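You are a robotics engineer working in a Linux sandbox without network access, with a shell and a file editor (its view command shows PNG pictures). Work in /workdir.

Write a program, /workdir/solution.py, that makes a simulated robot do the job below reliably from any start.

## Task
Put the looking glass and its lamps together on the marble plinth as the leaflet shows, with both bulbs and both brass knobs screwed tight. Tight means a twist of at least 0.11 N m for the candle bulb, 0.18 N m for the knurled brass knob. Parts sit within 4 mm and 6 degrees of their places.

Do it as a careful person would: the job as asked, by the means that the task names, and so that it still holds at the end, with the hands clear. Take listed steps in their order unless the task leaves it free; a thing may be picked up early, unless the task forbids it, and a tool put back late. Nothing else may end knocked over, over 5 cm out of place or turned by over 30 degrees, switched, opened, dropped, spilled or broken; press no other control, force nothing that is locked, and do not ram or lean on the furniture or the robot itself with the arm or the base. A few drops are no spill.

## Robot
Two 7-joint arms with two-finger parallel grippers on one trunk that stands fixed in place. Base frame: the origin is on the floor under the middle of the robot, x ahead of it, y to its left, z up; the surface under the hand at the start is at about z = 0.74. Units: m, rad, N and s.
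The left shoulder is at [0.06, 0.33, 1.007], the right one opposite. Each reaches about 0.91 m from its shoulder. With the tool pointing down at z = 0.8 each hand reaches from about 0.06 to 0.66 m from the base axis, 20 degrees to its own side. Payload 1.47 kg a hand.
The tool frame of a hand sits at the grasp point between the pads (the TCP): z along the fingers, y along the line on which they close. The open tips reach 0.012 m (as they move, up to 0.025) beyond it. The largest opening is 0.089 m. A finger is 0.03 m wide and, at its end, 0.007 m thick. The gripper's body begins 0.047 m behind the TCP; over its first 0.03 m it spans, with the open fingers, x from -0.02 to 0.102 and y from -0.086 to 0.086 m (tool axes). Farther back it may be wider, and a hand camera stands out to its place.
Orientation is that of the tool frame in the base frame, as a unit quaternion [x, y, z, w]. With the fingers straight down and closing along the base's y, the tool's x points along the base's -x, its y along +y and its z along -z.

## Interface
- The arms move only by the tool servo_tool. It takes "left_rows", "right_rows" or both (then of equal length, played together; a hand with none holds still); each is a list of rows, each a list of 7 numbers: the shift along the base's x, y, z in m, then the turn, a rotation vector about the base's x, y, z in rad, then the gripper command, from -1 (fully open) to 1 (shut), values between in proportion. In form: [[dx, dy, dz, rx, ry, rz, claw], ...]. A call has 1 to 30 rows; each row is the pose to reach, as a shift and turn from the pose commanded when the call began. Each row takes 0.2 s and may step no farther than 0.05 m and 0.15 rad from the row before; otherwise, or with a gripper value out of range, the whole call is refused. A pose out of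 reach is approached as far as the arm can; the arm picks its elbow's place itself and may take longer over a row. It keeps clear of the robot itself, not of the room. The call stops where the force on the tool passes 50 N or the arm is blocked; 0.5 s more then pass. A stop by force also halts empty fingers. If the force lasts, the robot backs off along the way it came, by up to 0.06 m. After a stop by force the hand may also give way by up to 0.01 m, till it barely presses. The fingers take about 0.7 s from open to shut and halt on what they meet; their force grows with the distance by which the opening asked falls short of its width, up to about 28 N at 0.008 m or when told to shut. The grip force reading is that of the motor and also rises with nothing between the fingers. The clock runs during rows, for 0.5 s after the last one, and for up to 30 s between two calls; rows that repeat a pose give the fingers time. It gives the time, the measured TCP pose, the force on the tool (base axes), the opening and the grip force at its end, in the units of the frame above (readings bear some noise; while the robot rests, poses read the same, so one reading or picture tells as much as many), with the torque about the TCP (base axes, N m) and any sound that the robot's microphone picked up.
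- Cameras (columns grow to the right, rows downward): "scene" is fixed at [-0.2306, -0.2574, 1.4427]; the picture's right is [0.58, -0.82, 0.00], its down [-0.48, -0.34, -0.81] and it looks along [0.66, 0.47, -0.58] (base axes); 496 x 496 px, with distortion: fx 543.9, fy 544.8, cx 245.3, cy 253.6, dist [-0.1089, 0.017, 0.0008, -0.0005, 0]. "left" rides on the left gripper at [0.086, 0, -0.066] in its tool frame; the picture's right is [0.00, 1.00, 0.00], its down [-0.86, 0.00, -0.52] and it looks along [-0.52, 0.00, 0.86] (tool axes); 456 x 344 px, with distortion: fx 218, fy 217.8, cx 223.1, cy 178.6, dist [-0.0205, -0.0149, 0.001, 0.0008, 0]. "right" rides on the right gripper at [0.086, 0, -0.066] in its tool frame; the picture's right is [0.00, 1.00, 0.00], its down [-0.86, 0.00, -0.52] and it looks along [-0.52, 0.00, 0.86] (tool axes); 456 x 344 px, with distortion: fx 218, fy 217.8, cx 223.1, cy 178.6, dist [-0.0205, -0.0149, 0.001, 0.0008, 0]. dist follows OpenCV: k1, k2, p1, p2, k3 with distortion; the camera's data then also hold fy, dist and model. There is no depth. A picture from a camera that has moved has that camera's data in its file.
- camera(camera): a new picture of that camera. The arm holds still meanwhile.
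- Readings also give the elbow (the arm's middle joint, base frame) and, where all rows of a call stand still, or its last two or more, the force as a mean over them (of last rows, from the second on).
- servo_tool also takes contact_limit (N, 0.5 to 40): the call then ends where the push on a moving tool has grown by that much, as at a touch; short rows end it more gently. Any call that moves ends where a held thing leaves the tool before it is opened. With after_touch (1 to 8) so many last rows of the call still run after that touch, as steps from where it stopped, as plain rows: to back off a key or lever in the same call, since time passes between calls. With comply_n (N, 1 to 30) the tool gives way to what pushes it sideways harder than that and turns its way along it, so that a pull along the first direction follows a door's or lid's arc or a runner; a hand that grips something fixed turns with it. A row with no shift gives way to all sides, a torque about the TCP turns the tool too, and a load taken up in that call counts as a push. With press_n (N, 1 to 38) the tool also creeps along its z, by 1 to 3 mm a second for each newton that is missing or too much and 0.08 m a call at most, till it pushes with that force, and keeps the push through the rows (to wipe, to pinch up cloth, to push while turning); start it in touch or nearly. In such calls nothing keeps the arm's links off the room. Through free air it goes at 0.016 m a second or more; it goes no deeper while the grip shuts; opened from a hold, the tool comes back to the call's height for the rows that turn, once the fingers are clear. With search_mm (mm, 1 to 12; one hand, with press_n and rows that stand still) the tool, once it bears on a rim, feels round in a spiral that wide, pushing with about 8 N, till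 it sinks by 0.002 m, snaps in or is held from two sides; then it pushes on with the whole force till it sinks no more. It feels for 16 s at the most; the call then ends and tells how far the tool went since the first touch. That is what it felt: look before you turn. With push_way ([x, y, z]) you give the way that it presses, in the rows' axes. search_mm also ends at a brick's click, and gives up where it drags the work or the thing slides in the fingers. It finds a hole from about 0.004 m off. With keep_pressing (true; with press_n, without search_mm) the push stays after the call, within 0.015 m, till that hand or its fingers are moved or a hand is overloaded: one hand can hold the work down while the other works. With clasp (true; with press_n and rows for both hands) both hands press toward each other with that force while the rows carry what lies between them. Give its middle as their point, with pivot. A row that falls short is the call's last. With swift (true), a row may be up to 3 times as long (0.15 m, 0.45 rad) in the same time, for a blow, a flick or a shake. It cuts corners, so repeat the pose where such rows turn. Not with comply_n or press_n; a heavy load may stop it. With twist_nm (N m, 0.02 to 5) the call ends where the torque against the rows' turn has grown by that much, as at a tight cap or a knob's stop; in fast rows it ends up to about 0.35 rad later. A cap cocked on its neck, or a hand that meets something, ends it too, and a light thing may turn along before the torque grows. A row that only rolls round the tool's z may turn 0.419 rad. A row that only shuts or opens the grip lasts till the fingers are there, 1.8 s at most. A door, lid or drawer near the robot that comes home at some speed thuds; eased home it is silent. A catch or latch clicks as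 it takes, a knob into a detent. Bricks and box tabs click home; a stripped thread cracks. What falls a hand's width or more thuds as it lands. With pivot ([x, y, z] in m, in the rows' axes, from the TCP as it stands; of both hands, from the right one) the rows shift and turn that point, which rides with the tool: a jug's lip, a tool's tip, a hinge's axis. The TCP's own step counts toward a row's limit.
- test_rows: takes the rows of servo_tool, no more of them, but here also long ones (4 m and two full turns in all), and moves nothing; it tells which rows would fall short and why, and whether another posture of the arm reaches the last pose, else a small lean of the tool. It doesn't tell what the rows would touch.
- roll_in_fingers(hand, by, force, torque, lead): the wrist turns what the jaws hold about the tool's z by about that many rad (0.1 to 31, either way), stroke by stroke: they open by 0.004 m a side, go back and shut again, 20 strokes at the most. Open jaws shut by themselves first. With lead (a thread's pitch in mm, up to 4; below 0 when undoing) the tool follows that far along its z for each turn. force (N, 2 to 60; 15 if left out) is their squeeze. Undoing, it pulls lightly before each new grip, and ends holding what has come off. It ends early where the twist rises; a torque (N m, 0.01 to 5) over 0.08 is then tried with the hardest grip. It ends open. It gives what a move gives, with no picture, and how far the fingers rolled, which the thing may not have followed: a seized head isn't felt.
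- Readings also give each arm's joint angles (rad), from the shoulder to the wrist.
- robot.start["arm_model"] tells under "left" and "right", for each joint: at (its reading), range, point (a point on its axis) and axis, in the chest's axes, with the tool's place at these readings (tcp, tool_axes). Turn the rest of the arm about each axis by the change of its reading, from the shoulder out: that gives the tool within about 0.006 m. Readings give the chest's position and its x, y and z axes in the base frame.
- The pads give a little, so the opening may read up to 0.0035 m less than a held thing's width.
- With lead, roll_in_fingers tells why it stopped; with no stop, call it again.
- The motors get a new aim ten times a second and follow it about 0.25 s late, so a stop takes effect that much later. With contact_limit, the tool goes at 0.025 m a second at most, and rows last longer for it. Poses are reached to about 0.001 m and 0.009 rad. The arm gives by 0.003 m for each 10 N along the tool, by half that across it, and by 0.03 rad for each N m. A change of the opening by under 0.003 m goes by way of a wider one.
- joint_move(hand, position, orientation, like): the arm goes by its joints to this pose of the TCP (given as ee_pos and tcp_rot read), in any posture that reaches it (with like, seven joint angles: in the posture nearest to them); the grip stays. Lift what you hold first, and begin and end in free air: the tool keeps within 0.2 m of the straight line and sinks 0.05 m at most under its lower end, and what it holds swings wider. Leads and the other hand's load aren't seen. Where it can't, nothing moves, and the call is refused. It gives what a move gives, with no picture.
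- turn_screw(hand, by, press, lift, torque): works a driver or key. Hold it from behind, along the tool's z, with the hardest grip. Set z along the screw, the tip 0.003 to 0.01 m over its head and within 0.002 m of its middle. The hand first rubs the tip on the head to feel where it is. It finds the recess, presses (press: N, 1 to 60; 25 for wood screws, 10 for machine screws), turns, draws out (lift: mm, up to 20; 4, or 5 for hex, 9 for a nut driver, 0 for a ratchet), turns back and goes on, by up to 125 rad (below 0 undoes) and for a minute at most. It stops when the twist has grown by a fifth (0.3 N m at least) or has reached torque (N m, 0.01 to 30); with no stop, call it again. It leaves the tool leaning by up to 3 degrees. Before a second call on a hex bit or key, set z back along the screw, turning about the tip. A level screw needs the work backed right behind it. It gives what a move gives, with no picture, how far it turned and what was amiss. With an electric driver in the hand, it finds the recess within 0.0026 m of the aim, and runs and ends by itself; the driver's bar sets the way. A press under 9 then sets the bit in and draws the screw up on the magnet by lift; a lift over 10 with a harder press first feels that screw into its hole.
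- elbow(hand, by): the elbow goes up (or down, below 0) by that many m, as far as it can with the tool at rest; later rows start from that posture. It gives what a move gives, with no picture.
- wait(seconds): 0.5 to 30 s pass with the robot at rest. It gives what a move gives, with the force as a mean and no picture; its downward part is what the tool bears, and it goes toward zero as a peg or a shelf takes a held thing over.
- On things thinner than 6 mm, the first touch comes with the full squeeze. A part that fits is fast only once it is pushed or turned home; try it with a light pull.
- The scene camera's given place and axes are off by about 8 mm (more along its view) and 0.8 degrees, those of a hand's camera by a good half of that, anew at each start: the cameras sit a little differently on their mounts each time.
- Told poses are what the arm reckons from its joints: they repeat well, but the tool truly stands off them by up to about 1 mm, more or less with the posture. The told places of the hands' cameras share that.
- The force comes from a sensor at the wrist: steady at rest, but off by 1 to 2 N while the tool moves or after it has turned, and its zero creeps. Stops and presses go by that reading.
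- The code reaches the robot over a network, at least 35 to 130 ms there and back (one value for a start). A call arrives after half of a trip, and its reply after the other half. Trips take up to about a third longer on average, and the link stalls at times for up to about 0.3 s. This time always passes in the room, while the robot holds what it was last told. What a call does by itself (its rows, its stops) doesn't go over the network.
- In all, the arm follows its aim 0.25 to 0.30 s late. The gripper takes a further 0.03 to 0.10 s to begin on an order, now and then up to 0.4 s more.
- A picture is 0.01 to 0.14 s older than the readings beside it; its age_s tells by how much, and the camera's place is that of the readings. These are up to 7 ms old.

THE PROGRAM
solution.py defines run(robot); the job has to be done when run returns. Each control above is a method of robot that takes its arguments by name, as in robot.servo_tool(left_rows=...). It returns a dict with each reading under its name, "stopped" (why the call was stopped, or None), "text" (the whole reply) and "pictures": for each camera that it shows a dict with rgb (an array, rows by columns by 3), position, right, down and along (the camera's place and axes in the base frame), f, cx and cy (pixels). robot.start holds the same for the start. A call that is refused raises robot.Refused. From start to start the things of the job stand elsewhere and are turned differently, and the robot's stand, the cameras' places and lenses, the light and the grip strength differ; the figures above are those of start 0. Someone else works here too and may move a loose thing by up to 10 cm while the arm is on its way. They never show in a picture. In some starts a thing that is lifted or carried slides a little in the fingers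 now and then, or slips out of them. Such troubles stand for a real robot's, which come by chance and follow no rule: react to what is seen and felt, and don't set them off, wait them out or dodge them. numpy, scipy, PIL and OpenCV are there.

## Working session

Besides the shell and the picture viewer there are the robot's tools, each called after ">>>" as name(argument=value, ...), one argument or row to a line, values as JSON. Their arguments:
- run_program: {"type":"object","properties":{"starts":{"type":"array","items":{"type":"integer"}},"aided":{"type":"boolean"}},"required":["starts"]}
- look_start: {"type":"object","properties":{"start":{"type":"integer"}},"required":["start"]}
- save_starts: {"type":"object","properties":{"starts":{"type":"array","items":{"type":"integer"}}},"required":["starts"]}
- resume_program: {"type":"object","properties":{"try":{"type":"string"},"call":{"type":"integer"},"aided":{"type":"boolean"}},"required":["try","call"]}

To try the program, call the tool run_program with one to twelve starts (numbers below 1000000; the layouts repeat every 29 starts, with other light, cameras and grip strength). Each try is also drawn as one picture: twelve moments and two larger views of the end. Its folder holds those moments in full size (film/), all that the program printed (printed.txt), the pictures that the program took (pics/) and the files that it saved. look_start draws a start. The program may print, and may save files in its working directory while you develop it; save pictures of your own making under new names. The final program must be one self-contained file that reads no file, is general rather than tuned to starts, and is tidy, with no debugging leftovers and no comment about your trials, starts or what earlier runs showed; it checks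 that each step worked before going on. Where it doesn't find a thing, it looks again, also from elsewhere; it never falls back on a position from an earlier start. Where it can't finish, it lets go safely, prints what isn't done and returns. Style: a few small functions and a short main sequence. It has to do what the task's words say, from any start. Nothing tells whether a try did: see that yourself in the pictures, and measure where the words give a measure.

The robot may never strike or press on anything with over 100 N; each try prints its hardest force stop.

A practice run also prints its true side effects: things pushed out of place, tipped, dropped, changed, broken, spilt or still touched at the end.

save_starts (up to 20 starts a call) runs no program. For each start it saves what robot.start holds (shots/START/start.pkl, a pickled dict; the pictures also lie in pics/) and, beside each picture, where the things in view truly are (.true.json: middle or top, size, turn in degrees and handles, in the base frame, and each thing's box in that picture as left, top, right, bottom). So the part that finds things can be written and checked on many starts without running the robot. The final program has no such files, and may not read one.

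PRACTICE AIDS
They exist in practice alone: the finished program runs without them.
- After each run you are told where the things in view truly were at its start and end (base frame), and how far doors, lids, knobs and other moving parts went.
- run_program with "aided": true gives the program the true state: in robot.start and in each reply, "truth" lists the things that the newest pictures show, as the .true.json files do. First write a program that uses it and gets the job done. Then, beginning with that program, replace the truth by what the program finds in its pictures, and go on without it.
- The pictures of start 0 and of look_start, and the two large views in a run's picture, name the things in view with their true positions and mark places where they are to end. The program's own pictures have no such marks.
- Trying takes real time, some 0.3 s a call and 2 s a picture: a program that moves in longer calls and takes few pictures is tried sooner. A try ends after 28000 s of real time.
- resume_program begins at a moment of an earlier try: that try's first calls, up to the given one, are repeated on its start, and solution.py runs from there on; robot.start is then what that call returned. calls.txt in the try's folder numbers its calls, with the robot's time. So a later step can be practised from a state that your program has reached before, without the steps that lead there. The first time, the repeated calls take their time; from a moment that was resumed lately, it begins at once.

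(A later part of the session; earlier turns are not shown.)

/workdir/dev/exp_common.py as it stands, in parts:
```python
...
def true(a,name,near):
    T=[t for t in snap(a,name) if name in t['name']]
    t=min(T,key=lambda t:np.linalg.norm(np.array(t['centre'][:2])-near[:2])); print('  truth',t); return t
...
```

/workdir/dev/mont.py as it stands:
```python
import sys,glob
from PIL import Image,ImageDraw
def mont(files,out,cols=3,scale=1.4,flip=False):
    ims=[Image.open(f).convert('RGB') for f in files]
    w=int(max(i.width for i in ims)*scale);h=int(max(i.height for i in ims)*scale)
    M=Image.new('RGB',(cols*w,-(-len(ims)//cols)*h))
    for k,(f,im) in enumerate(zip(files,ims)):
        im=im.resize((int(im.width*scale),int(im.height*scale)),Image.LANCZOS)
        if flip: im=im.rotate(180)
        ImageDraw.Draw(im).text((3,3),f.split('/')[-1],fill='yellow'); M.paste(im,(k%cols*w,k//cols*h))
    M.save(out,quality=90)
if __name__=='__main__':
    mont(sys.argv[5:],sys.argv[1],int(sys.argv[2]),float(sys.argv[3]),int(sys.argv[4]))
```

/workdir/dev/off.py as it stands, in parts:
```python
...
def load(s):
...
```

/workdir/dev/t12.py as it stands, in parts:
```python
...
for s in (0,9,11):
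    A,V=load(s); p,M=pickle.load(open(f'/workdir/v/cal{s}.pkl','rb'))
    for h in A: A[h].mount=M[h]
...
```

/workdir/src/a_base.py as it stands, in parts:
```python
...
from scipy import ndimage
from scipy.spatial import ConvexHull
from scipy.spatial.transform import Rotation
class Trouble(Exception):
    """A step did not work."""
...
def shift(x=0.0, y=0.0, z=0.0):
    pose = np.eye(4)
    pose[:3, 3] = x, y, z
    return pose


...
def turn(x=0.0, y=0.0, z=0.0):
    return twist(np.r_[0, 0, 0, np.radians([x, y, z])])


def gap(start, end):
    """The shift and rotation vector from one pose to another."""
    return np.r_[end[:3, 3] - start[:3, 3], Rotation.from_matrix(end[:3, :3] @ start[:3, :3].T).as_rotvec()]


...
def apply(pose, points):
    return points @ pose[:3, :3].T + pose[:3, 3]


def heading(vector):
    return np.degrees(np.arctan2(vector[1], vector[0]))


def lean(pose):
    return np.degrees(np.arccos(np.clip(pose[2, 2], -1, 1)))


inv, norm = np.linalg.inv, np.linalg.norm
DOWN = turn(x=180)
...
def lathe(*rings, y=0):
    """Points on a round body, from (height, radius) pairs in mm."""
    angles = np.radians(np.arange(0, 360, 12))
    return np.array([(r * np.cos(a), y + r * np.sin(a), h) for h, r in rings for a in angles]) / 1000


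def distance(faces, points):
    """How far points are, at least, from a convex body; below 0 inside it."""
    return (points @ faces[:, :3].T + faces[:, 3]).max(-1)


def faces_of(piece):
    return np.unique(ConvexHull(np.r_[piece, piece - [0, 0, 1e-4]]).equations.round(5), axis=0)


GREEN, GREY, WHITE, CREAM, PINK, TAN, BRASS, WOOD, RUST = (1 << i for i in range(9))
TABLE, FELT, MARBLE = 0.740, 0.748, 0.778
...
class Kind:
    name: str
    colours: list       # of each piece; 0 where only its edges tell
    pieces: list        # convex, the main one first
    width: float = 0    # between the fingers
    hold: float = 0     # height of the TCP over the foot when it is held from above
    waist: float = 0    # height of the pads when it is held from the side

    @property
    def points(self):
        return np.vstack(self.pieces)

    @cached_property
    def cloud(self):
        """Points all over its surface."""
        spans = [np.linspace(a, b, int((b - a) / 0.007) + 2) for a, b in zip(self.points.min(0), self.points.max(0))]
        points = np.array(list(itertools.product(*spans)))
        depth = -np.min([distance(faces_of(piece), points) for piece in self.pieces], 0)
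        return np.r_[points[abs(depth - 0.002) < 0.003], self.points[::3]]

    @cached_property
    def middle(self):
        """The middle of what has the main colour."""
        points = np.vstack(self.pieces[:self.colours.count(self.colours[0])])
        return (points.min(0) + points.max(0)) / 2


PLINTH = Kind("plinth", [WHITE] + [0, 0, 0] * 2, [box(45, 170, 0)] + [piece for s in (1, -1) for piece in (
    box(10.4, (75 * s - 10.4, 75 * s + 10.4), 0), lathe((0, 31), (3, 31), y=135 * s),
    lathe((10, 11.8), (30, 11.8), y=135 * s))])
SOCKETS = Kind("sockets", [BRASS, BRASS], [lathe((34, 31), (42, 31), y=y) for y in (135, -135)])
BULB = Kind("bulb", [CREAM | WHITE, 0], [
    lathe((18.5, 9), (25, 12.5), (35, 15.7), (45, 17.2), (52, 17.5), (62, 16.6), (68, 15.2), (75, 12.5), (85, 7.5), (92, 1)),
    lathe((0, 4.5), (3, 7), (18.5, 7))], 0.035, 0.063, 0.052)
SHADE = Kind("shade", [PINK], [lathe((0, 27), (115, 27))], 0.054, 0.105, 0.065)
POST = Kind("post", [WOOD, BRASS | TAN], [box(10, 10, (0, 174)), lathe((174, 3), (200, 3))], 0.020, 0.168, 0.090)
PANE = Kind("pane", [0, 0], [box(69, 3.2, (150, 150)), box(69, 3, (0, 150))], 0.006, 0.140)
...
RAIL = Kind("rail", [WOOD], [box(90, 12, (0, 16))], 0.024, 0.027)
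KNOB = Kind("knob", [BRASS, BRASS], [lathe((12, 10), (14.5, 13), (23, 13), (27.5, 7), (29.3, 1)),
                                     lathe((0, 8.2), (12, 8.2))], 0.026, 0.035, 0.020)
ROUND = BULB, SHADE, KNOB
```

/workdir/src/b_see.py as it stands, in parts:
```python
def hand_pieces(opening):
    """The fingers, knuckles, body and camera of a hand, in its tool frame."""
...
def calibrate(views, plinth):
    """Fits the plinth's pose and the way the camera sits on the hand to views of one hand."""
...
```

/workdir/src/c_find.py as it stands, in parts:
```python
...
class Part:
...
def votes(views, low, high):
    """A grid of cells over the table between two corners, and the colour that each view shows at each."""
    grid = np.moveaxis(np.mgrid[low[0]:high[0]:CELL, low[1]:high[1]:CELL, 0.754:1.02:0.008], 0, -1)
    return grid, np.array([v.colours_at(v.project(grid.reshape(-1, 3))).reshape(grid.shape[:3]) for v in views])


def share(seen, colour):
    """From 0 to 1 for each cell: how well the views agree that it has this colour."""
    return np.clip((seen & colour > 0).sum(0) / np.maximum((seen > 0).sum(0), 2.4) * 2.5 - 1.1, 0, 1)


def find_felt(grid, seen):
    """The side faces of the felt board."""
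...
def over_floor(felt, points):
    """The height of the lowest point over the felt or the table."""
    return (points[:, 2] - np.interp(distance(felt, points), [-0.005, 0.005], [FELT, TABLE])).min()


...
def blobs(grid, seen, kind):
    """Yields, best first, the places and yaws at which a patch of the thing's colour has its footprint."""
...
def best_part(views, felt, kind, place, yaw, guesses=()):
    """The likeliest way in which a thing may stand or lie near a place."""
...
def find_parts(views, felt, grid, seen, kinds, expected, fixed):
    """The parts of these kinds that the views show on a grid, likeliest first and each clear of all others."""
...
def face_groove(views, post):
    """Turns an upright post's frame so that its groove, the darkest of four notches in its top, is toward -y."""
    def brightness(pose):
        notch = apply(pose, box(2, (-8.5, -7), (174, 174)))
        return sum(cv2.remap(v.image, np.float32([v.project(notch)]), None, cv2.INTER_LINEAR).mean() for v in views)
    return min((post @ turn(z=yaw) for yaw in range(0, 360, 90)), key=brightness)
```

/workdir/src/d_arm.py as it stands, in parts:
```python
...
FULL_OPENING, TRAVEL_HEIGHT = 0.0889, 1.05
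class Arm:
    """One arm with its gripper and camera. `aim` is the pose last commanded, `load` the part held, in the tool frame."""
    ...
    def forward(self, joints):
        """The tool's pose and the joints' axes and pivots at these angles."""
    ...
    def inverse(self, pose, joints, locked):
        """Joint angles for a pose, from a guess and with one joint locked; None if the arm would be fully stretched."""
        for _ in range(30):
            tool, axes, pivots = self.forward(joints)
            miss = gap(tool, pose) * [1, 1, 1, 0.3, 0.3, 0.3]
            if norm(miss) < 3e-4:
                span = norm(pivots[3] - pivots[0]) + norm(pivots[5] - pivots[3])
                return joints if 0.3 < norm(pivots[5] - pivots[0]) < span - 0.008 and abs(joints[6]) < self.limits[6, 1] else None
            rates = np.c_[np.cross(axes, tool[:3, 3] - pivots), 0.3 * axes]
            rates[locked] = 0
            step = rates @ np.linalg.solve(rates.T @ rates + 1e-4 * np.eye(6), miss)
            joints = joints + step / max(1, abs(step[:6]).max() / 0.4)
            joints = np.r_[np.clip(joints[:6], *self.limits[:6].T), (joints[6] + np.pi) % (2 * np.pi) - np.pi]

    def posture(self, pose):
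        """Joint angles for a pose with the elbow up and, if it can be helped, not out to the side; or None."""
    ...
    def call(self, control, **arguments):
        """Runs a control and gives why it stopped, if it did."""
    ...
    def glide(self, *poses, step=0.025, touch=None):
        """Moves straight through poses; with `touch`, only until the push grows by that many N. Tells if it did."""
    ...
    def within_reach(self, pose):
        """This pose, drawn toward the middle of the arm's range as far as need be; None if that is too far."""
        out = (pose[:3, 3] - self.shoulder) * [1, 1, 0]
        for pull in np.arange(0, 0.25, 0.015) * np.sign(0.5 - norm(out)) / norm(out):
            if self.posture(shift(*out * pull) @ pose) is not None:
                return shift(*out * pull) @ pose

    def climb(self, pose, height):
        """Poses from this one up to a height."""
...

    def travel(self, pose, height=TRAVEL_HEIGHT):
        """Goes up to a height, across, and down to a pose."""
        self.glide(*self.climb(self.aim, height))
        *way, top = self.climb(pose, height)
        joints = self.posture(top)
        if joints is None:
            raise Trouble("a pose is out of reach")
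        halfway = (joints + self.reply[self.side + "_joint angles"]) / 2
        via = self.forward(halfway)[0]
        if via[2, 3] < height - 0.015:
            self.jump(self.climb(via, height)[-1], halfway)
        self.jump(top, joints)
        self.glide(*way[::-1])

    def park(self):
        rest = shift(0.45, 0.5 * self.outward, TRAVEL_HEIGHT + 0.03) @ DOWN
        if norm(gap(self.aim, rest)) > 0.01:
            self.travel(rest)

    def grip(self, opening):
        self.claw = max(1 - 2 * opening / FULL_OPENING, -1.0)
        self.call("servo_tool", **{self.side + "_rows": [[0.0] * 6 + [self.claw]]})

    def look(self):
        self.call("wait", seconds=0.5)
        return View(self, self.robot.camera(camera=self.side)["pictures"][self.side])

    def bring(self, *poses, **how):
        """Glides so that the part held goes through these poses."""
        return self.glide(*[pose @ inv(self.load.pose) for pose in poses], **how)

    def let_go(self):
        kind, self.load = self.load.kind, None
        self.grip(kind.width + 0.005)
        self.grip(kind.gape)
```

```bash
cd /workdir && python - <<'E'
s=open('src/d_arm.py').read()
import re
s=re.sub(r"        guess\[6\] = .*\n","        guess[6] = gap(self.forward(guess)[0], pose)[5]\n",s)
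s=s.replace("if 0.3 < norm(pivots[5]","if 0.17 < norm(pivots[5]")
s=s.replace('''    def travel(self''','''    def reaches(self, pose):
        """Whether the hand can come straight down to a pose, and keeps away from the other arm there."""
        if pose[1, 3] * self.outward < -0.22 or self.posture(pose) is None:
            return False
        top = self.within_reach(shift(z=1.12 - pose[2, 3]) @ pose)
        postures = [self.posture(p) for p in (pose, shift(z=0.05) @ pose, top) if p is not None]
        return sum(joints is not None for joints in postures) == 3 and abs(np.array(postures)[:, 6]).max() < 2.95

    def travel(self''')
open('src/d_arm.py','w').write(s)
s=open('src/a_base.py').read()
s=s.replace('''    @property
    def points(self):''','''    @property
    def gape(self):
        return self.width + 0.022

    @property
    def points(self):''')
s=s.replace("import ConvexHull","import ConvexHull, KDTree")
open('src/a_base.py','w').write(s)
E
cat > src/e_bench.py <<'E'


# ---------------------------------------------------------------- the bench

# Where the hands look from, as (x, y, tilt); the first view of each sets its camera's white.
OUTLOOKS = {"left": [(0.42, 0.1, 15), (0.6, 0.14, 25), (0.6, 0.32, 25), (0.6, 0.5, 25), (0.42, 0.52, 15), (0.42, 0.3, 15)],
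            "right": [(0.42, 0.03, 15), (0.42, -0.15, 15), (0.42, -0.33, 15), (0.6, -0.32, 25), (0.6, -0.16, 25), (0.6, 0, 25)]}
TABLE_CORNERS = (0.15, -0.5), (0.9, 0.7)


class Bench:
    """What is known of the table: the parts still loose, those fitted, the felt, and other things as `clutter`."""

    def __init__(self, robot):
        self.arms = self.fitter, self.helper = Arm(robot, "left"), Arm(robot, "right")
        self.wanted = [BULB, BULB, SHADE, SHADE, POST, POST, PANE, RAIL, KNOB, KNOB]
        self.loose, self.fitted, self.shunned = [], [], []
        self.plinth = self.felt = self.clutter = None
        self.surveys = 0

    def use(self, arm):
        """Parks the other arm."""
        self.arms[arm is self.fitter].park()
        return arm

    def views_of_table(self, arm):
        """Views from the outlooks, which shift a little from one survey to the next."""
        self.use(arm).grip(FULL_OPENING)
        aside, views = 0.03 * np.sin(2 * self.surveys), []
        for x, y, tilt in OUTLOOKS[arm.side]:
            arm.travel(shift(x + aside, y + aside, 1.06) @ turn(z=500 * aside) @ turn(y=-tilt) @ DOWN)
            views.append(arm.look())
        return views

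    def views_around(self, arm, place, height=TRAVEL_HEIGHT, out=0.08):
        """Views of a place from four sides, from this height or as much higher as need be."""
        self.use(arm).glide(*arm.climb(arm.aim, TRAVEL_HEIGHT))
        arm.grip(FULL_OPENING)
        views = []
        for yaw in heading(place - arm.shoulder[:2]) + np.array([-135, -45, 45, 135]):
            poses = [shift(*place, z) @ turn(z=yaw) @ shift(out) @ DOWN for z in np.linspace(height, TRAVEL_HEIGHT, 6)]
            for pose in map(arm.within_reach, poses):
                if pose is not None and (pose[2, 3] > 1.04 or self.crowding(pose, FULL_OPENING, self.solids()) < 1):
                    arm.travel(pose)
                    views.append(arm.look())
                    break
        return views

    def find_plinth(self):
        for self.surveys in range(4):
            views = self.views_of_table(self.fitter)
            for place, yaw in itertools.islice(blobs(*votes(views, *TABLE_CORNERS), SOCKETS), 3):
                mount = self.fitter.mount
                self.plinth = calibrate(views, shift(*place, MARBLE) @ turn(z=(yaw + 90) % 180 - 90))
                if likeness(views, PLINTH, self.plinth) > 0.4:
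                    self.fitted = [Part(PLINTH, self.plinth)]
                    return views
                self.fitter.mount = mount
        raise Trouble("the plinth was not found")

    def explore(self):
        """Finds the plinth and the parts, and calibrates both cameras on the plinth."""
        left, right = self.find_plinth(), self.views_of_table(self.helper)
        ends = apply(self.plinth, np.array([[0, -0.1, 0], [0, 0.1, 0]]))[:, :2]
        calibrate(right + self.views_around(self.helper, ends[0] - [0.03, 0.07], out=0), self.plinth)
        self.survey(left + right)
        close = [view for end in ends for view in self.views_around(self.fitter, end, 0.9, 0)]
        self.plinth = self.fitted[0].pose = calibrate(left + close, self.plinth)

    def survey(self, views=None):
        """Looks over the whole table."""
        self.surveys += 1
        views = views or self.views_of_table(self.helper) + self.views_of_table(self.fitter)
        grid, seen = votes(views, *TABLE_CORNERS)
        if self.felt is None:
            self.felt = find_felt(grid, seen)
            filled = np.cumprod(share(seen, WHITE | CREAM | PINK | TAN | BRASS | WOOD) > 0.9, axis=2)
            filled = ndimage.binary_opening(filled, np.ones((3, 3, 1)))[::2, ::2]
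            self.clutter = grid[::2, ::2][filled & ~ndimage.binary_erosion(filled, border_value=1)]
        self.notice(views, grid, seen, self.loose)

    def scan(self, place):
        """Looks closely around a place."""
        arm = min(self.arms, key=lambda a: norm(place - a.shoulder[:2]) - 0.1 * (a is self.fitter))
        views = self.views_around(arm, place)
        self.notice(views, *votes(views, place - 0.22, place + 0.22), [p for p in self.loose if norm(p.place - place) < 0.12], place)
        return views

    def notice(self, views, grid, seen, expected, place=None):
        """Replaces the parts expected by those that the views show, near a place if one is given."""
        others = [part for part in self.loose if part not in expected]
        found = find_parts(views, self.felt, grid, seen, dict.fromkeys(self.wanted), expected, self.fitted + others)
        self.loose = others + [part for part in found if place is None or norm(part.place - place) < 0.15]
        known = np.vstack([part.cloud for part in self.fitted + self.loose if part.kind is not PANE])
        self.clutter = self.clutter[KDTree(known[:, :2]).query(self.clutter[:, :2])[0] > 0.02]

    def locate(self, kind, near):
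        """A loose part of this kind, near a place if possible, with fresh views of it."""
        for attempt in range(6):
            if attempt % 2 and sum(part.kind is kind for part in self.loose) < self.wanted.count(kind):
                self.survey()
            for part in sorted((p for p in self.loose if p.kind is kind), key=lambda p: norm(p.place - near))[:1]:
                views = self.scan(part.place)
                for found in self.loose:
                    if found.kind is kind and norm(found.place - part.place) < 0.025:
                        return found, views
        raise Trouble(f"no {kind.name} was found")

    def solids(self, but=None):
        """Points on the known parts and on the arms' pedestals."""
        pedestals = [arm.shoulder + lathe(*[(z, 75) for z in range(-260, 200, 25)]) for arm in self.arms]
        return np.vstack(pedestals + [part.cloud for part in self.fitted + self.loose if part is not but])

    def crowding(self, tool, opening, solids):
        """A cost that grows as a hand at this pose comes near the solids or, less steeply, the clutter."""
        def room(points):
            local = apply(inv(tool), points)
            local = local[(abs(local - [0.02, 0, -0.13]) < [0.14, 0.14, 0.21]).all(1)]
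            return min(distance(faces, local).min(initial=0.06) for faces in hand_faces(opening))
        return 10 * np.exp(-room(solids) / 0.006) + 3 * np.exp(-room(self.clutter) / 0.02)

    def free_spots(self, solids):
        """Places on the felt with room around them and away from the plinth, each with a cost."""
        places = np.mgrid[0.25:0.8:0.01, -0.2:0.7:0.01, FELT:1].reshape(3, -1).T
        from_plinth = norm(np.maximum(abs(apply(inv(self.plinth), places)) - [0, 0.15, 1], 0), axis=1)
        reach = norm((places - self.fitter.shoulder)[:, :2], axis=1)
        places = places[(distance(self.felt, places) < -0.042) & (from_plinth > 0.135) & (0.28 < reach) & (reach < 0.66)]
        room = KDTree(np.r_[solids, self.clutter][:, :2]).query(places[:, :2])[0]
        while room.max(initial=0) > 0.04:
            spot = places[room.argmax()]
            yield 3 * np.exp((0.04 - room.max()) / 0.02), spot
            room[norm(places - spot, axis=1) < 0.045] = 0

    def carry(self, arm, pose):
        """Takes the part held over everything else to a pose."""
        hang = norm(arm.load.cloud, axis=1).max() if arm.load.kind is not RAIL else 0
        arm.travel(pose @ inv(arm.load.pose), max(TRAVEL_HEIGHT, *[p.cloud[:, 2].max() + 0.03 + hang for p in self.fitted + self.loose]))
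        check_hold(arm)


@cache
def hand_faces(opening):
    return [faces_of(piece) for piece in hand_pieces(opening)]


# ---------------------------------------------------------------- planning

def grasps(felt, part):
    """Yields ways to take a part, as (its pose, the tool's pose); like ends and sides count as other poses."""
    kind, pose = part.kind, part.pose
    if lean(pose) < 12:
        for yaw in range(0, 360, 15 if kind in ROUND else 90 if kind is POST else 180):
            turned = (shift(*pose[:3, 3]) if kind in ROUND else pose) @ turn(z=yaw)
            yield pose if kind is POST else turned, turned @ shift(z=kind.hold) @ DOWN
    elif kind.waist:
        for end in [pose] + [pose @ shift(z=0.115) @ DOWN] * (kind is SHADE):
            yaws = range(0, 360, 30) if lean(end) > 160 else [heading(end[:, 2])]
            for yaw, tilt, side in itertools.product(yaws, (0, 15, 30), (0, 180)):
                waist = shift(*apply(end, np.array([0, 0, kind.waist]))) @ turn(z=yaw)
                tool = waist @ turn(y=tilt) @ turn(z=side) @ DOWN @ shift(z=-0.012)
                lift = max(0, 0.003 - over_floor(felt, apply(tool, np.vstack(hand_pieces(kind.width)))))
                yield waist @ turn(y=180 if lean(end) > 160 else lean(end)) @ shift(z=-kind.waist), shift(z=lift) @ tool


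def set_downs(kind, pose, held, spots):
    """Yields (cost, pose) for setting a part down: upright, or nearer to it where the hand cannot lean so far."""
    hand = np.vstack(hand_pieces(kind.gape)[2:])
    for tilt in [0] + [t for t in (72, 92) if kind is KNOB and t < lean(pose) - 12]:
        rest = shift(z=-apply(turn(y=tilt), kind.points)[:, 2].min()) @ turn(y=tilt)
        if apply(rest @ inv(held), hand)[:, 2].min() > 0.008:
            slant = lean(rest @ inv(held) @ DOWN)
            for (cost, spot), yaw in itertools.product(spots, range(0, 360, 15)):
                yield cost + tilt / 4 + (slant / 60) ** 2, shift(*spot) @ turn(z=yaw) @ rest


def plan(bench, part, goal):
    """The least cramped move, to the goal or else to a free spot: arm, grasp, the part's new pose, and if it is the goal."""
    kind, solids, costs, moves = part.kind, bench.solids(but=part), {}, []
    spots, obstacles = list(bench.free_spots(solids)), KDTree(np.r_[solids, bench.clutter][:, :2])

    def cost(tool):
        key = (tool.round(4) + 0).tobytes()
        if key not in costs:
            costs[key] = bench.crowding(tool, kind.gape, solids) + sum(3 * np.exp(-10 * norm(tool - t) ** 2) for t in bench.shunned)
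        return costs[key]

    upright = lean(part.pose) < 12
    for pose, grasp in grasps(bench.felt, part):
        held = inv(grasp) @ pose
        targets = [(4 + extra, target, False) for extra, target in set_downs(kind, pose, held, spots)]
        if upright and goal is not None:
            targets += [(0, goal @ turn(z=yaw), True) for yaw in range(0, 360, 15 if kind in ROUND else 360 if kind is POST else 180)]
        for extra, target, final in targets:
            tool = target @ inv(held)
            for arm in [bench.fitter] if final else [bench.helper] if upright and goal is not None else bench.arms:
                moves.append((extra + cost(grasp) + cost(tool) + 0.5 * (arm is bench.helper) - 0.1 * tool[0, 0], arm, grasp, tool, target, final))
    reaches = cache(lambda arm, key: arm.reaches(np.frombuffer(key).reshape(4, 4)))
    for total, arm, grasp, tool, target, final in sorted(moves, key=lambda move: move[0]):
        if all(reaches(arm, (p.round(6) + 0).tobytes()) for p in (grasp, tool)):
            if final or obstacles.query(apply(target, kind.cloud)[:, :2])[0].min() > 0.012:
                return arm, grasp, target, final
    raise Trouble(f"there is no way to take the {kind.name}")
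E
cat > src/f_task.py <<'E'


# ---------------------------------------------------------------- handling

def approach(bench, arm, part, grasp, views):
    """Lowers the open hand round a part, looking on the way. Gives the part's pose, or None if it lies otherwise."""
    kind = part.kind
    bench.use(arm).travel(shift(z=0.05) @ grasp)
    for last in (False, True):
        views.append(arm.look())
        part.pose = best_part(views, bench.felt, kind, part.place, heading(part.pose[:, 0]), [part.pose]).pose
        if likeness(views[-1:], kind, part.pose) < 0.2:
            raise Trouble(f"the {kind.name} is not where it was seen")
        if kind is POST and lean(part.pose) < 12:
            part.pose = face_groove(views, part.pose)
        ways = [(norm(gap(grasp, tool) * [25, 25, 25, 1, 1, 1]), pose, tool) for pose, tool in grasps(bench.felt, part)]
        change, pose, grasp = min(ways, key=lambda way: way[0], default=(1, None, None))
        if change > 0.3:
            return None
        if not last:
            arm.grip(kind.gape)
            arm.glide(shift(z=0.05) @ grasp)
        if arm.glide(grasp, step=0.005, touch=6) and norm(gap(arm.pose, grasp)[:3]) > 0.004:
            raise Trouble(f"the hand met something on its way to the {kind.name}")
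    return pose


def take(bench, part, views, goal):
    """Takes a part; gives the arm, where the part is to go, and whether that is the goal."""
    for _ in range(3):
        if part.kind is POST and lean(part.pose) < 12:
            part.pose = face_groove(views, part.pose)
        arm, grasp, target, final = plan(bench, part, goal)
        bench.shunned.append(grasp)
        pose = approach(bench, arm, part, grasp, views)
        if pose is not None:
            held = inv(arm.pose) @ pose
            arm.grip(0)
            if abs(arm.opening - part.kind.width) > 0.004:
                arm.grip(part.kind.gape)
                raise Trouble(f"the fingers missed the {part.kind.name}")
            arm.load = Part(part.kind, held)
            bench.loose.remove(part)
            bench.shunned[-1] = target @ inv(held)
            return arm, target, final
    raise Trouble(f"it is not clear how the {part.kind.name} lies")


def check_hold(arm):
    """Looks whether the part held has slid or swung between the pads, and notes how it is held now."""
    views, kind, held = [arm.look()], arm.load.kind, arm.load.pose
    guesses = [shift(z=-drop) @ arm.pose @ turn(y=swing) for drop in (0, 0.005, 0.01) for swing in (0, -8, 8)]
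    poses = [fit(views, kind, guess, [0, 2, 4], offset=held) @ held for guess in guesses]
    best = max(poses, key=lambda pose: likeness(views, kind, pose))
    if likeness(views, kind, best) > likeness(views, kind, arm.pose @ held) + 0.15:
        arm.load.pose = inv(arm.pose) @ best


def lower(arm, pose, start, end=-0.004, touch=3):
    """Lowers the part held from one height over a pose to another, or until it bears; gives the height reached."""
    arm.bring(shift(z=start) @ pose, step=0.008)
    arm.bring(shift(z=end) @ pose, step=0.001 if start - end < 0.045 else 0.0025, touch=touch)
    return (arm.pose @ arm.load.pose)[2, 3] - pose[2, 3]


def set_down(bench, arm, pose):
    bench.carry(arm, shift(z=0.03) @ pose)
    lower(arm, pose, 0.012, -0.01, touch=2.5)
    arm.glide(shift(z=0.001) @ arm.aim)
    bench.loose.append(Part(arm.load.kind, arm.pose @ arm.load.pose))
    arm.let_go()
    arm.glide(arm.aim @ shift(z=-0.04), step=0.01)


# ---------------------------------------------------------------- fitting

# For each kind, over its place: the height from which it is lowered, and under which it has gone in.
ENTRY = {BULB: (0.024, 0.011), SHADE: (0.115, 0.003), POST: (0.030, 0.004),
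         PANE: (0.186, 0.004), RAIL: (0.033, 0.003), KNOB: (0.016, 0.0085)}
# Thread pitch in mm, the turn from start to seat in rad, and the torque asked for in N m.
THREADS = {BULB: (2.8, 18.5, 0.16), KNOB: (1.0, 41, 0.25)}
NUDGES = [shift()] + [turn(z=a) @ shift(r) @ turn(z=-a) for r, n in ((0.0016, 6), (0.0032, 10)) for a in np.arange(n) * 360 / n]


def tip_in(arm, goal):
    """Brings a post's foot into its mortise by one corner first, then straightens it; gives the height reached."""
    def leaning(along, height, angle):
        return goal @ turn(z=45) @ shift(along, 0, MARBLE - goal[2, 3] + height) @ turn(y=angle) @ turn(z=-45)
    arm.bring(leaning(-0.003, 0.008, 8), step=0.008)
    arm.bring(leaning(-0.003, -0.004, 8), step=0.001, touch=2)
    height = (arm.aim @ arm.load.pose)[2, 3] - MARBLE
    arm.bring(leaning(0.004, height, 8), step=0.001)
    arm.bring(*[leaning(0.004, height - 0.003 * k / 8, 8 - k) for k in range(1, 9)])
    return lower(arm, goal, MARBLE - goal[2, 3] + height - 0.003, touch=6)


def insert(bench, arm, goal):
    """Lowers the part held into its place, feeling round for it where it bears too high."""
    kind = arm.load.kind
    start, seated = ENTRY[kind]
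    bench.carry(arm, shift(z=start + 0.012) @ goal)
    for nudge in NUDGES:
        height = tip_in(arm, goal @ nudge) if kind is POST else lower(arm, goal @ nudge, start)
        if height < seated:
            return
        arm.glide(shift(z=0.007) @ arm.aim, step=0.004)
        start = height + 0.005
        check_hold(arm)
    raise Trouble(f"the {kind.name} does not go into its place")


def screw(arm, kind, angle):
    """Turns what is between the fingers in by an angle, or until it is tight; gives the angle if it got tight."""
    pitch, _, torque = THREADS[kind]
    arm.load, axis, turned, tight = None, arm.aim[:2, 3], 0, False
    while turned < angle - 0.5 and not tight:
        stopped = arm.call("roll_in_fingers", hand=arm.side, by=min(angle - turned, 18), force=15, torque=torque, lead=pitch)
        arm.aim, arm.claw = arm.pose, 1 - 2 * arm.opening / FULL_OPENING
        turned += max(0.5, float(re.search(r"fingers rolled: (\S+)", arm.reply["text"])[1]))
        tight = "torque asked for" in (stopped or "")
    arm.grip(kind.gape)
    return turned if tight else None


def tighten(arm, kind, angle):
    turned = screw(arm, kind, angle + 15)
    if turned is None:
        raise Trouble(f"the {kind.name} does not get tight")


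def fit_part(bench, arm, goal):
    """Puts the part held in its place for good; the first knob is left a turn loose, so that the rail stays straight."""
    kind = arm.load.kind
    insert(bench, arm, goal)
    if kind is KNOB and bench.wanted.count(KNOB) == 2:
        screw(arm, kind, THREADS[kind][1] - 7)
    elif kind in THREADS:
        tighten(arm, kind, THREADS[kind][1])
    else:
        arm.glide(shift(z=0.001) @ arm.aim)
        arm.let_go()
    views = [arm.look()]
    arm.glide(shift(z=0.05) @ arm.aim, step=0.01)
    views.append(arm.look())
    confirm(views, kind, goal)
    bench.fitted.append(Part(kind, goal))
    bench.wanted.remove(kind)


def confirm(views, kind, goal):
    pose = fit(views, kind, goal, [0, 1, 2])
    if likeness(views, kind, pose) < 0.1 or norm(gap(goal, pose)[:3]) > 0.01:
        raise Trouble(f"the {kind.name} is not in its place")


def move(bench, kind, goal, near):
    """Fits a part of this kind at the goal; with no goal, sets the one near a place down on a free spot."""
    bench.shunned = []
    for _ in range(8):
        arm = part = None
        try:
            part, views = bench.locate(kind, near)
            arm, target, final = take(bench, part, views, goal)
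            origin = arm.pose @ arm.load.pose
            if final:
                return fit_part(bench, arm, target)
            set_down(bench, arm, target)
            if goal is None:
                return
            near = target[:2, 3]
        except Trouble as trouble:
            print(f"Trying again: {trouble}.")
            if arm and arm.load:
                set_down(bench, arm, origin)
    raise Trouble(f"the {kind.name} could not be fitted")


def clear_the_way(bench):
    """Moves off those low parts that the hand could not get at once the lamps and the glass stand beside them."""
    for part in list(bench.loose):
        across, along, _ = abs(apply(inv(bench.plinth), np.r_[part.place, 0]))
        if part.kind in (RAIL, KNOB) and np.hypot(across, max(along - 0.135, 0)) < 0.115:
            move(bench, part.kind, None, part.place)


def tighten_first_knob(bench):
    arm, knob = bench.use(bench.fitter), next(part for part in bench.fitted if part.kind is KNOB)
    grasp = knob.pose @ shift(z=KNOB.hold + 0.001) @ DOWN
    arm.travel(shift(z=0.04) @ grasp)
    views = [arm.look()]
    arm.glide(grasp, step=0.005, touch=6)
    pose = fit(views + [arm.look()], KNOB, shift(z=0.001) @ knob.pose, [0, 1])
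    arm.glide(pose @ shift(z=KNOB.hold) @ DOWN)
    tighten(arm, KNOB, 7)


# Each part in the leaflet's order, with its place along the plinth and the height of its foot over the marble.
STEPS = [(BULB, -0.135, 0.013), (BULB, 0.135, 0.013), (SHADE, -0.135, 0.003), (SHADE, 0.135, 0.003),
         (POST, -0.075, -0.022), (POST, 0.075, -0.022), (PANE, 0, 0), (RAIL, 0, 0.152),
         (KNOB, -0.075, 0.168), (KNOB, 0.075, 0.168)]


def run(robot):
    bench = Bench(robot)
    try:
        for arm in bench.arms:
            arm.travel(shift(*arm.aim[:2, 3], max(arm.aim[2, 3], TRAVEL_HEIGHT)) @ DOWN)
        bench.explore()
        clear_the_way(bench)
        for kind, along, height in STEPS:
            goal = bench.plinth @ shift(0, along, height) @ turn(z=90 - 90 * np.sign(along))
            move(bench, kind, goal, goal[:2, 3])
        tighten_first_knob(bench)
        print("The looking glass and its lamps are put together.")
    except Trouble as trouble:
        print(f"Stopped: {trouble}. Not fitted: {', '.join(kind.name for kind in bench.wanted) or 'nothing'}.")
    for arm in bench.arms:
        arm.park()
E
cat > dev/tplan.py <<'E'
from off import *
import json
def layout(s):
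    T={}
    for st in (s,s+29):
        for f in glob.glob(f'/workdir/shots/{st}/pics/*.true.json'):
            d=json.load(open(f)); d=d if isinstance(d,list) else d.get('things',d)
            for t in d:
                if 'foot_top_z' in t: T[t['name'],round(t['centre'][0],2),round(t['centre'][1],2)]=t
        break
    return list(T.values())
if __name__=='__main__':
  for s in range(29):
    T=layout(s); b=[t for t in T if 'board' in t['name']][0]['centre']
    print(s,np.array(b[:2]),*[f"{t['name'].split()[-1][:2]}({(t['centre'][0]-b[0]-.06)*1000:.0f},{(t['centre'][1]-b[1])*1000:.0f}{',t%d y%d'%(t['tilt'],t.get('yaw') or 0) if t['tilt'] or 'rail' in t['name'] else ''})" for t in sorted(T,key=lambda t:t['name']) if any(n in t['name'] for n in('bulb','shade','knob','rail'))])
E
cd dev && python tplan.py
```

```text
0 [0.405 0.218] bu(81,-40) bu(-196,-401) sh(-139,-95) sh(-52,-218) kn(-74,-359) kn(-5,-301) ra(-105,58,t0 y102)
1 [0.455 0.118] bu(-104,-186) bu(92,-355) sh(-215,-146) sh(32,-237) kn(-34,-359) kn(-110,-462,t73 y-73) ra(-141,18,t0 y-139)
2 [0.455 0.118] bu(107,-338) bu(-217,-327) sh(81,-237) sh(-49,-349) kn(-37,-208) kn(-121,-2) ra(-196,46,t0 y84)
3 [0.555 0.168] bu(80,-15) bu(128,-274,t95 y-78) sh(-101,-472,t90 y172) sh(6,-281) kn(-123,-142) kn(-111,-279) ra(-154,-8,t0 y-35)
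4 [0.455 0.118] bu(-113,-307) bu(-53,-272) sh(-218,-234) sh(-90,-169) kn(-147,144) kn(-96,-377) ra(-164,14,t0 y-140)
5 [0.455 0.168] bu(-35,-435,t95 y28) bu(-234,-136) sh(28,-290) sh(-138,-102) kn(-52,211) kn(-213,24) ra(-174,167,t0 y4)
6 [0.405 0.218] bu(-145,-416,t78 y17) bu(-1,-245) sh(-201,-191) sh(-56,-490,t90 y9) kn(-19,211) kn(159,-5,t111 y71) ra(-211,-6,t0 y77)
7 [0.405 0.118] bu(-244,2) bu(-150,-353) sh(80,-221) sh(-57,-353) kn(-76,131) kn(-83,-450) ra(-167,130,t0 y-99)
8 [0.455 0.118] bu(-112,-397) bu(-206,-282) sh(-82,-302) sh(65,-291) kn(-117,-118) kn(-163,-59) ra(-101,92,t0 y-92)
9 [0.405 0.218] bu(-79,-304) bu(70,-407) sh(-31,-478,t90 y171) sh(-215,-113) kn(-94,-46) kn(90,-190) ra(-189,67,t0 y-99)
10 [0.405 0.118] bu(67,-365) bu(-160,-378) sh(-70,-361) sh(18,-272) kn(-192,-73) kn(52,-201) ra(-72,147,t0 y90)
11 [0.455 0.168] bu(-240,-185) bu(-18,-387) sh(-67,-257) sh(131,-284) kn(-242,-121) kn(-170,-50) ra(-182,108,t0 y-117)
12 [0.455 0.118] bu(-144,-367) bu(-70,-237) sh(86,-227) sh(1,-313) kn(-194,-123) kn(-84,-446) ra(-175,34,t0 y-8)
13 [0.555 0.168] bu(114,-342) bu(-198,-293) sh(-20,-481) sh(-14,-330) kn(-242,147) kn(-81,-297) ra(-107,58,t0 y100)
14 [0.505 0.168] bu(-98,-157) bu(-228,-180) sh(-90,-443) sh(-197,-261) kn(-206,-437) kn(-173,-172) ra(-135,126,t0 y-109)
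15 [0.455 0.168] bu(-213,-77) bu(48,-404) sh(-37,-250) sh(-194,-295) kn(-80,8) kn(-155,-400) ra(-174,-183,t0 y5)
16 [0.455 0.118] bu(-109,7) bu(-189,-154) sh(-72,-236) sh(-146,-439) kn(0,-379) kn(-96,-105) ra(-208,14,t0 y-70)
17 [0.505 0.218] bu(109,-258) bu(-43,-420) sh(-109,45) sh(76,-371) kn(-198,138) kn(-215,-338) ra(-149,-148,t0 y-37)
18 [0.405 0.168] bu(93,-56) bu(-215,-325) sh(-77,-212) sh(87,-123) kn(-158,-463,t70 y129) kn(-218,86) ra(-110,90,t0 y-70)
19 [0.405 0.168] bu(66,-349) bu(-200,-244) sh(-213,-366) sh(-51,-248) kn(-91,228) kn(-84,107) ra(-148,-28,t0 y108)
20 [0.455 0.118] bu(-238,-232) bu(-123,-358) sh(-97,-100) sh(56,-367) kn(-191,-18) kn(-219,-102) ra(-163,146,t0 y50)
21 [0.455 0.118] bu(88,-81) bu(142,-149,t61 y-152) sh(-93,-328) sh(50,-252) kn(-203,-175) kn(-212,-57) ra(-167,183,t0 y-176)
22 [0.455 0.118] bu(-101,-94) bu(90,-172) sh(-15,-224) sh(-88,-344) kn(-217,-318) kn(123,-292) ra(-197,-35,t0 y94)
23 [0.405 0.168] bu(-217,-333) bu(132,-290) sh(58,-284) sh(-109,-388) kn(76,-358) kn(-120,90) ra(-82,-96,t0 y-86)
24 [0.455 0.118] bu(-49,-215) bu(-104,-292) sh(63,-338) sh(-35,-368) kn(-233,-387) kn(-93,122) ra(-114,-95,t0 y99)
25 [0.455 0.118] bu(-202,-330) bu(-87,-231) sh(-132,-137) sh(-10,-488,t90 y-2) kn(-96,147) kn(141,-36,t180 y-148) ra(-148,-3,t0 y180)
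26 [0.405 0.168] bu(-94,-17) bu(-192,-316) sh(82,-269) sh(-80,-469) kn(85,44) kn(-67,-203) ra(-205,92,t0 y-55)
27 [0.405 0.118] bu(-189,-150) bu(-136,-217) sh(24,-297) sh(-132,-472,t90 y-177) kn(-213,-376) kn(-234,-292) ra(-162,136,t0 y103)
28 [0.555 0.218] bu(-28,-247) bu(48,-348) sh(-206,-179) sh(-17,-469) kn(91,112) kn(96,38) ra(-169,-58,t0 y-1)
```

```bash
cd /workdir && df -h . | tail -1
cat > dev/tplan2.py <<'E'
from off import *
for s in map(int,sys.argv[1:]):
    A,V=load(s); p,M=pickle.load(open(f'/workdir/v/cal{s}.pkl','rb'))
    for h in A: A[h].mount=M[h]
    b=Bench(types.SimpleNamespace(start=pickle.load(open(f'/workdir/shots/{s}/start.pkl','rb'))))
    b.plinth=p; b.fitted=[Part(PLINTH,p)]; b.survey([v for v in V if v.tag=='survey'])
    print(s,'felt',b.felt[abs(b.felt[:,2])<.5].round(3).tolist(),'clutter',len(b.clutter),'solids',len(b.solids()),'spots',len(list(b.free_spots(b.solids()))))
    im=np.zeros((380,600,3),np.uint8)
    def px(q): return (int((.7-q[1])*500),int((.9-q[0])*500))
    for q in b.clutter[np.argsort(b.clutter[:,2])]: cv2.circle(im,px(q),3,(int(60+(q[2]-.75)*700),40,40),-1)
    for q in b.solids(): cv2.circle(im,px(q),1,(0,200,255),-1)
    for c,q in b.free_spots(b.solids()): cv2.circle(im,px(q),4,(0,255,0),-1)
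    Image.fromarray(im).save(f'/workdir/v/m{s}.png')
    for part in sorted(b.loose,key=lambda q:b.wanted.index(q.kind)):
        k,al,h=[x for x in STEPS if x[0] is part.kind][0]; goal=p@shift(0,al,h)@turn(z=90-90*np.sign(al)); t0=time.time()
        try:
            arm,g,t,f=plan(b,part,goal); pose=[q for q,gg in grasps(b.felt,part) if np.allclose(gg,g)][0]; tool=t@inv(inv(g)@pose); so=b.solids(part)
            print(f'  {k.name} {part.place} {part.score:.2f} lean {lean(part.pose):.0f}: {arm.side} final {f} pick yaw {heading(g[:,0]):.0f} tilt {lean(g@DOWN):.0f} c {b.crowding(g,k.gape,so):.1f} -> {t[:2,3]} yaw {heading(tool[:,0]):.0f} tilt {lean(tool@DOWN):.0f} rest {lean(t):.0f} c {b.crowding(tool,k.gape,so):.1f} {time.time()-t0:.0f}s')
        except Trouble as e: print('  ',k.name,part.place,e)
E
cd dev; export OMP_NUM_THREADS=1 OPENBLAS_NUM_THREADS=1; (python tplan2.py 0 1 >/tmp/a 2>&1 & python tplan2.py 3 6 >/tmp/b 2>&1; wait; cat /tmp/a /tmp/b); python mont.py ../v/a.jpg 2 1 0 ../v/m{0,1,3,6}.png
```

```text
/dev/vda        252G  2.1G   80G   3% /
Traceback (most recent call last):
  File "/workdir/dev/tplan2.py", line 6, in <module>
    b.plinth=p; b.fitted=[Part(PLINTH,p)]; b.survey([v for v in V if v.tag=='survey'])
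                                           ~~~~~~~~^^^^^^^^^^^^^^^^^^^^^^^^^^^^^^^^^^^
  File "src", line 644, in survey
  File "src", line 656, in notice
  File "src", line 386, in find_parts
  File "src", line 378, in best_part
  File "src", line 378, in <genexpr>
  File "src", line 369, in settle
NameError: name 'likeness' is not defined. Did you mean: 'license'?
Traceback (most recent call last):
  File "/workdir/dev/tplan2.py", line 6, in <module>
    b.plinth=p; b.fitted=[Part(PLINTH,p)]; b.survey([v for v in V if v.tag=='survey'])
                                           ~~~~~~~~^^^^^^^^^^^^^^^^^^^^^^^^^^^^^^^^^^^
  File "src", line 644, in survey
  File "src", line 656, in notice
  File "src", line 386, in find_parts
  File "src", line 378, in best_part
  File "src", line 378, in <genexpr>
  File "src", line 369, in settle
NameError: name 'likeness' is not defined. Did you mean: 'license'?Traceback (most recent call last):
  File "/workdir/dev/mont.py", line 13, in <module>
    mont(sys.argv[5:],sys.argv[1],int(sys.argv[2]),float(sys.argv[3]),int(sys.argv[4]))
    ~~~~^^^^^^^^^^^^^^^^^^^^^^^^^^^^^^^^^^^^^^^^^^^^^^^^^^^^^^^^^^^^^^^^^^^^^^^^^^^^^^^
  File "/workdir/dev/mont.py", line 4, in mont
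    ims=[Image.open(f).convert('RGB') for f in files]
         ~~~~~~~~~~^^^
    fp = builtins.open(filename, "rb")
FileNotFoundError: [Errno 2] No such file or directory: '../v/m0.png'
```

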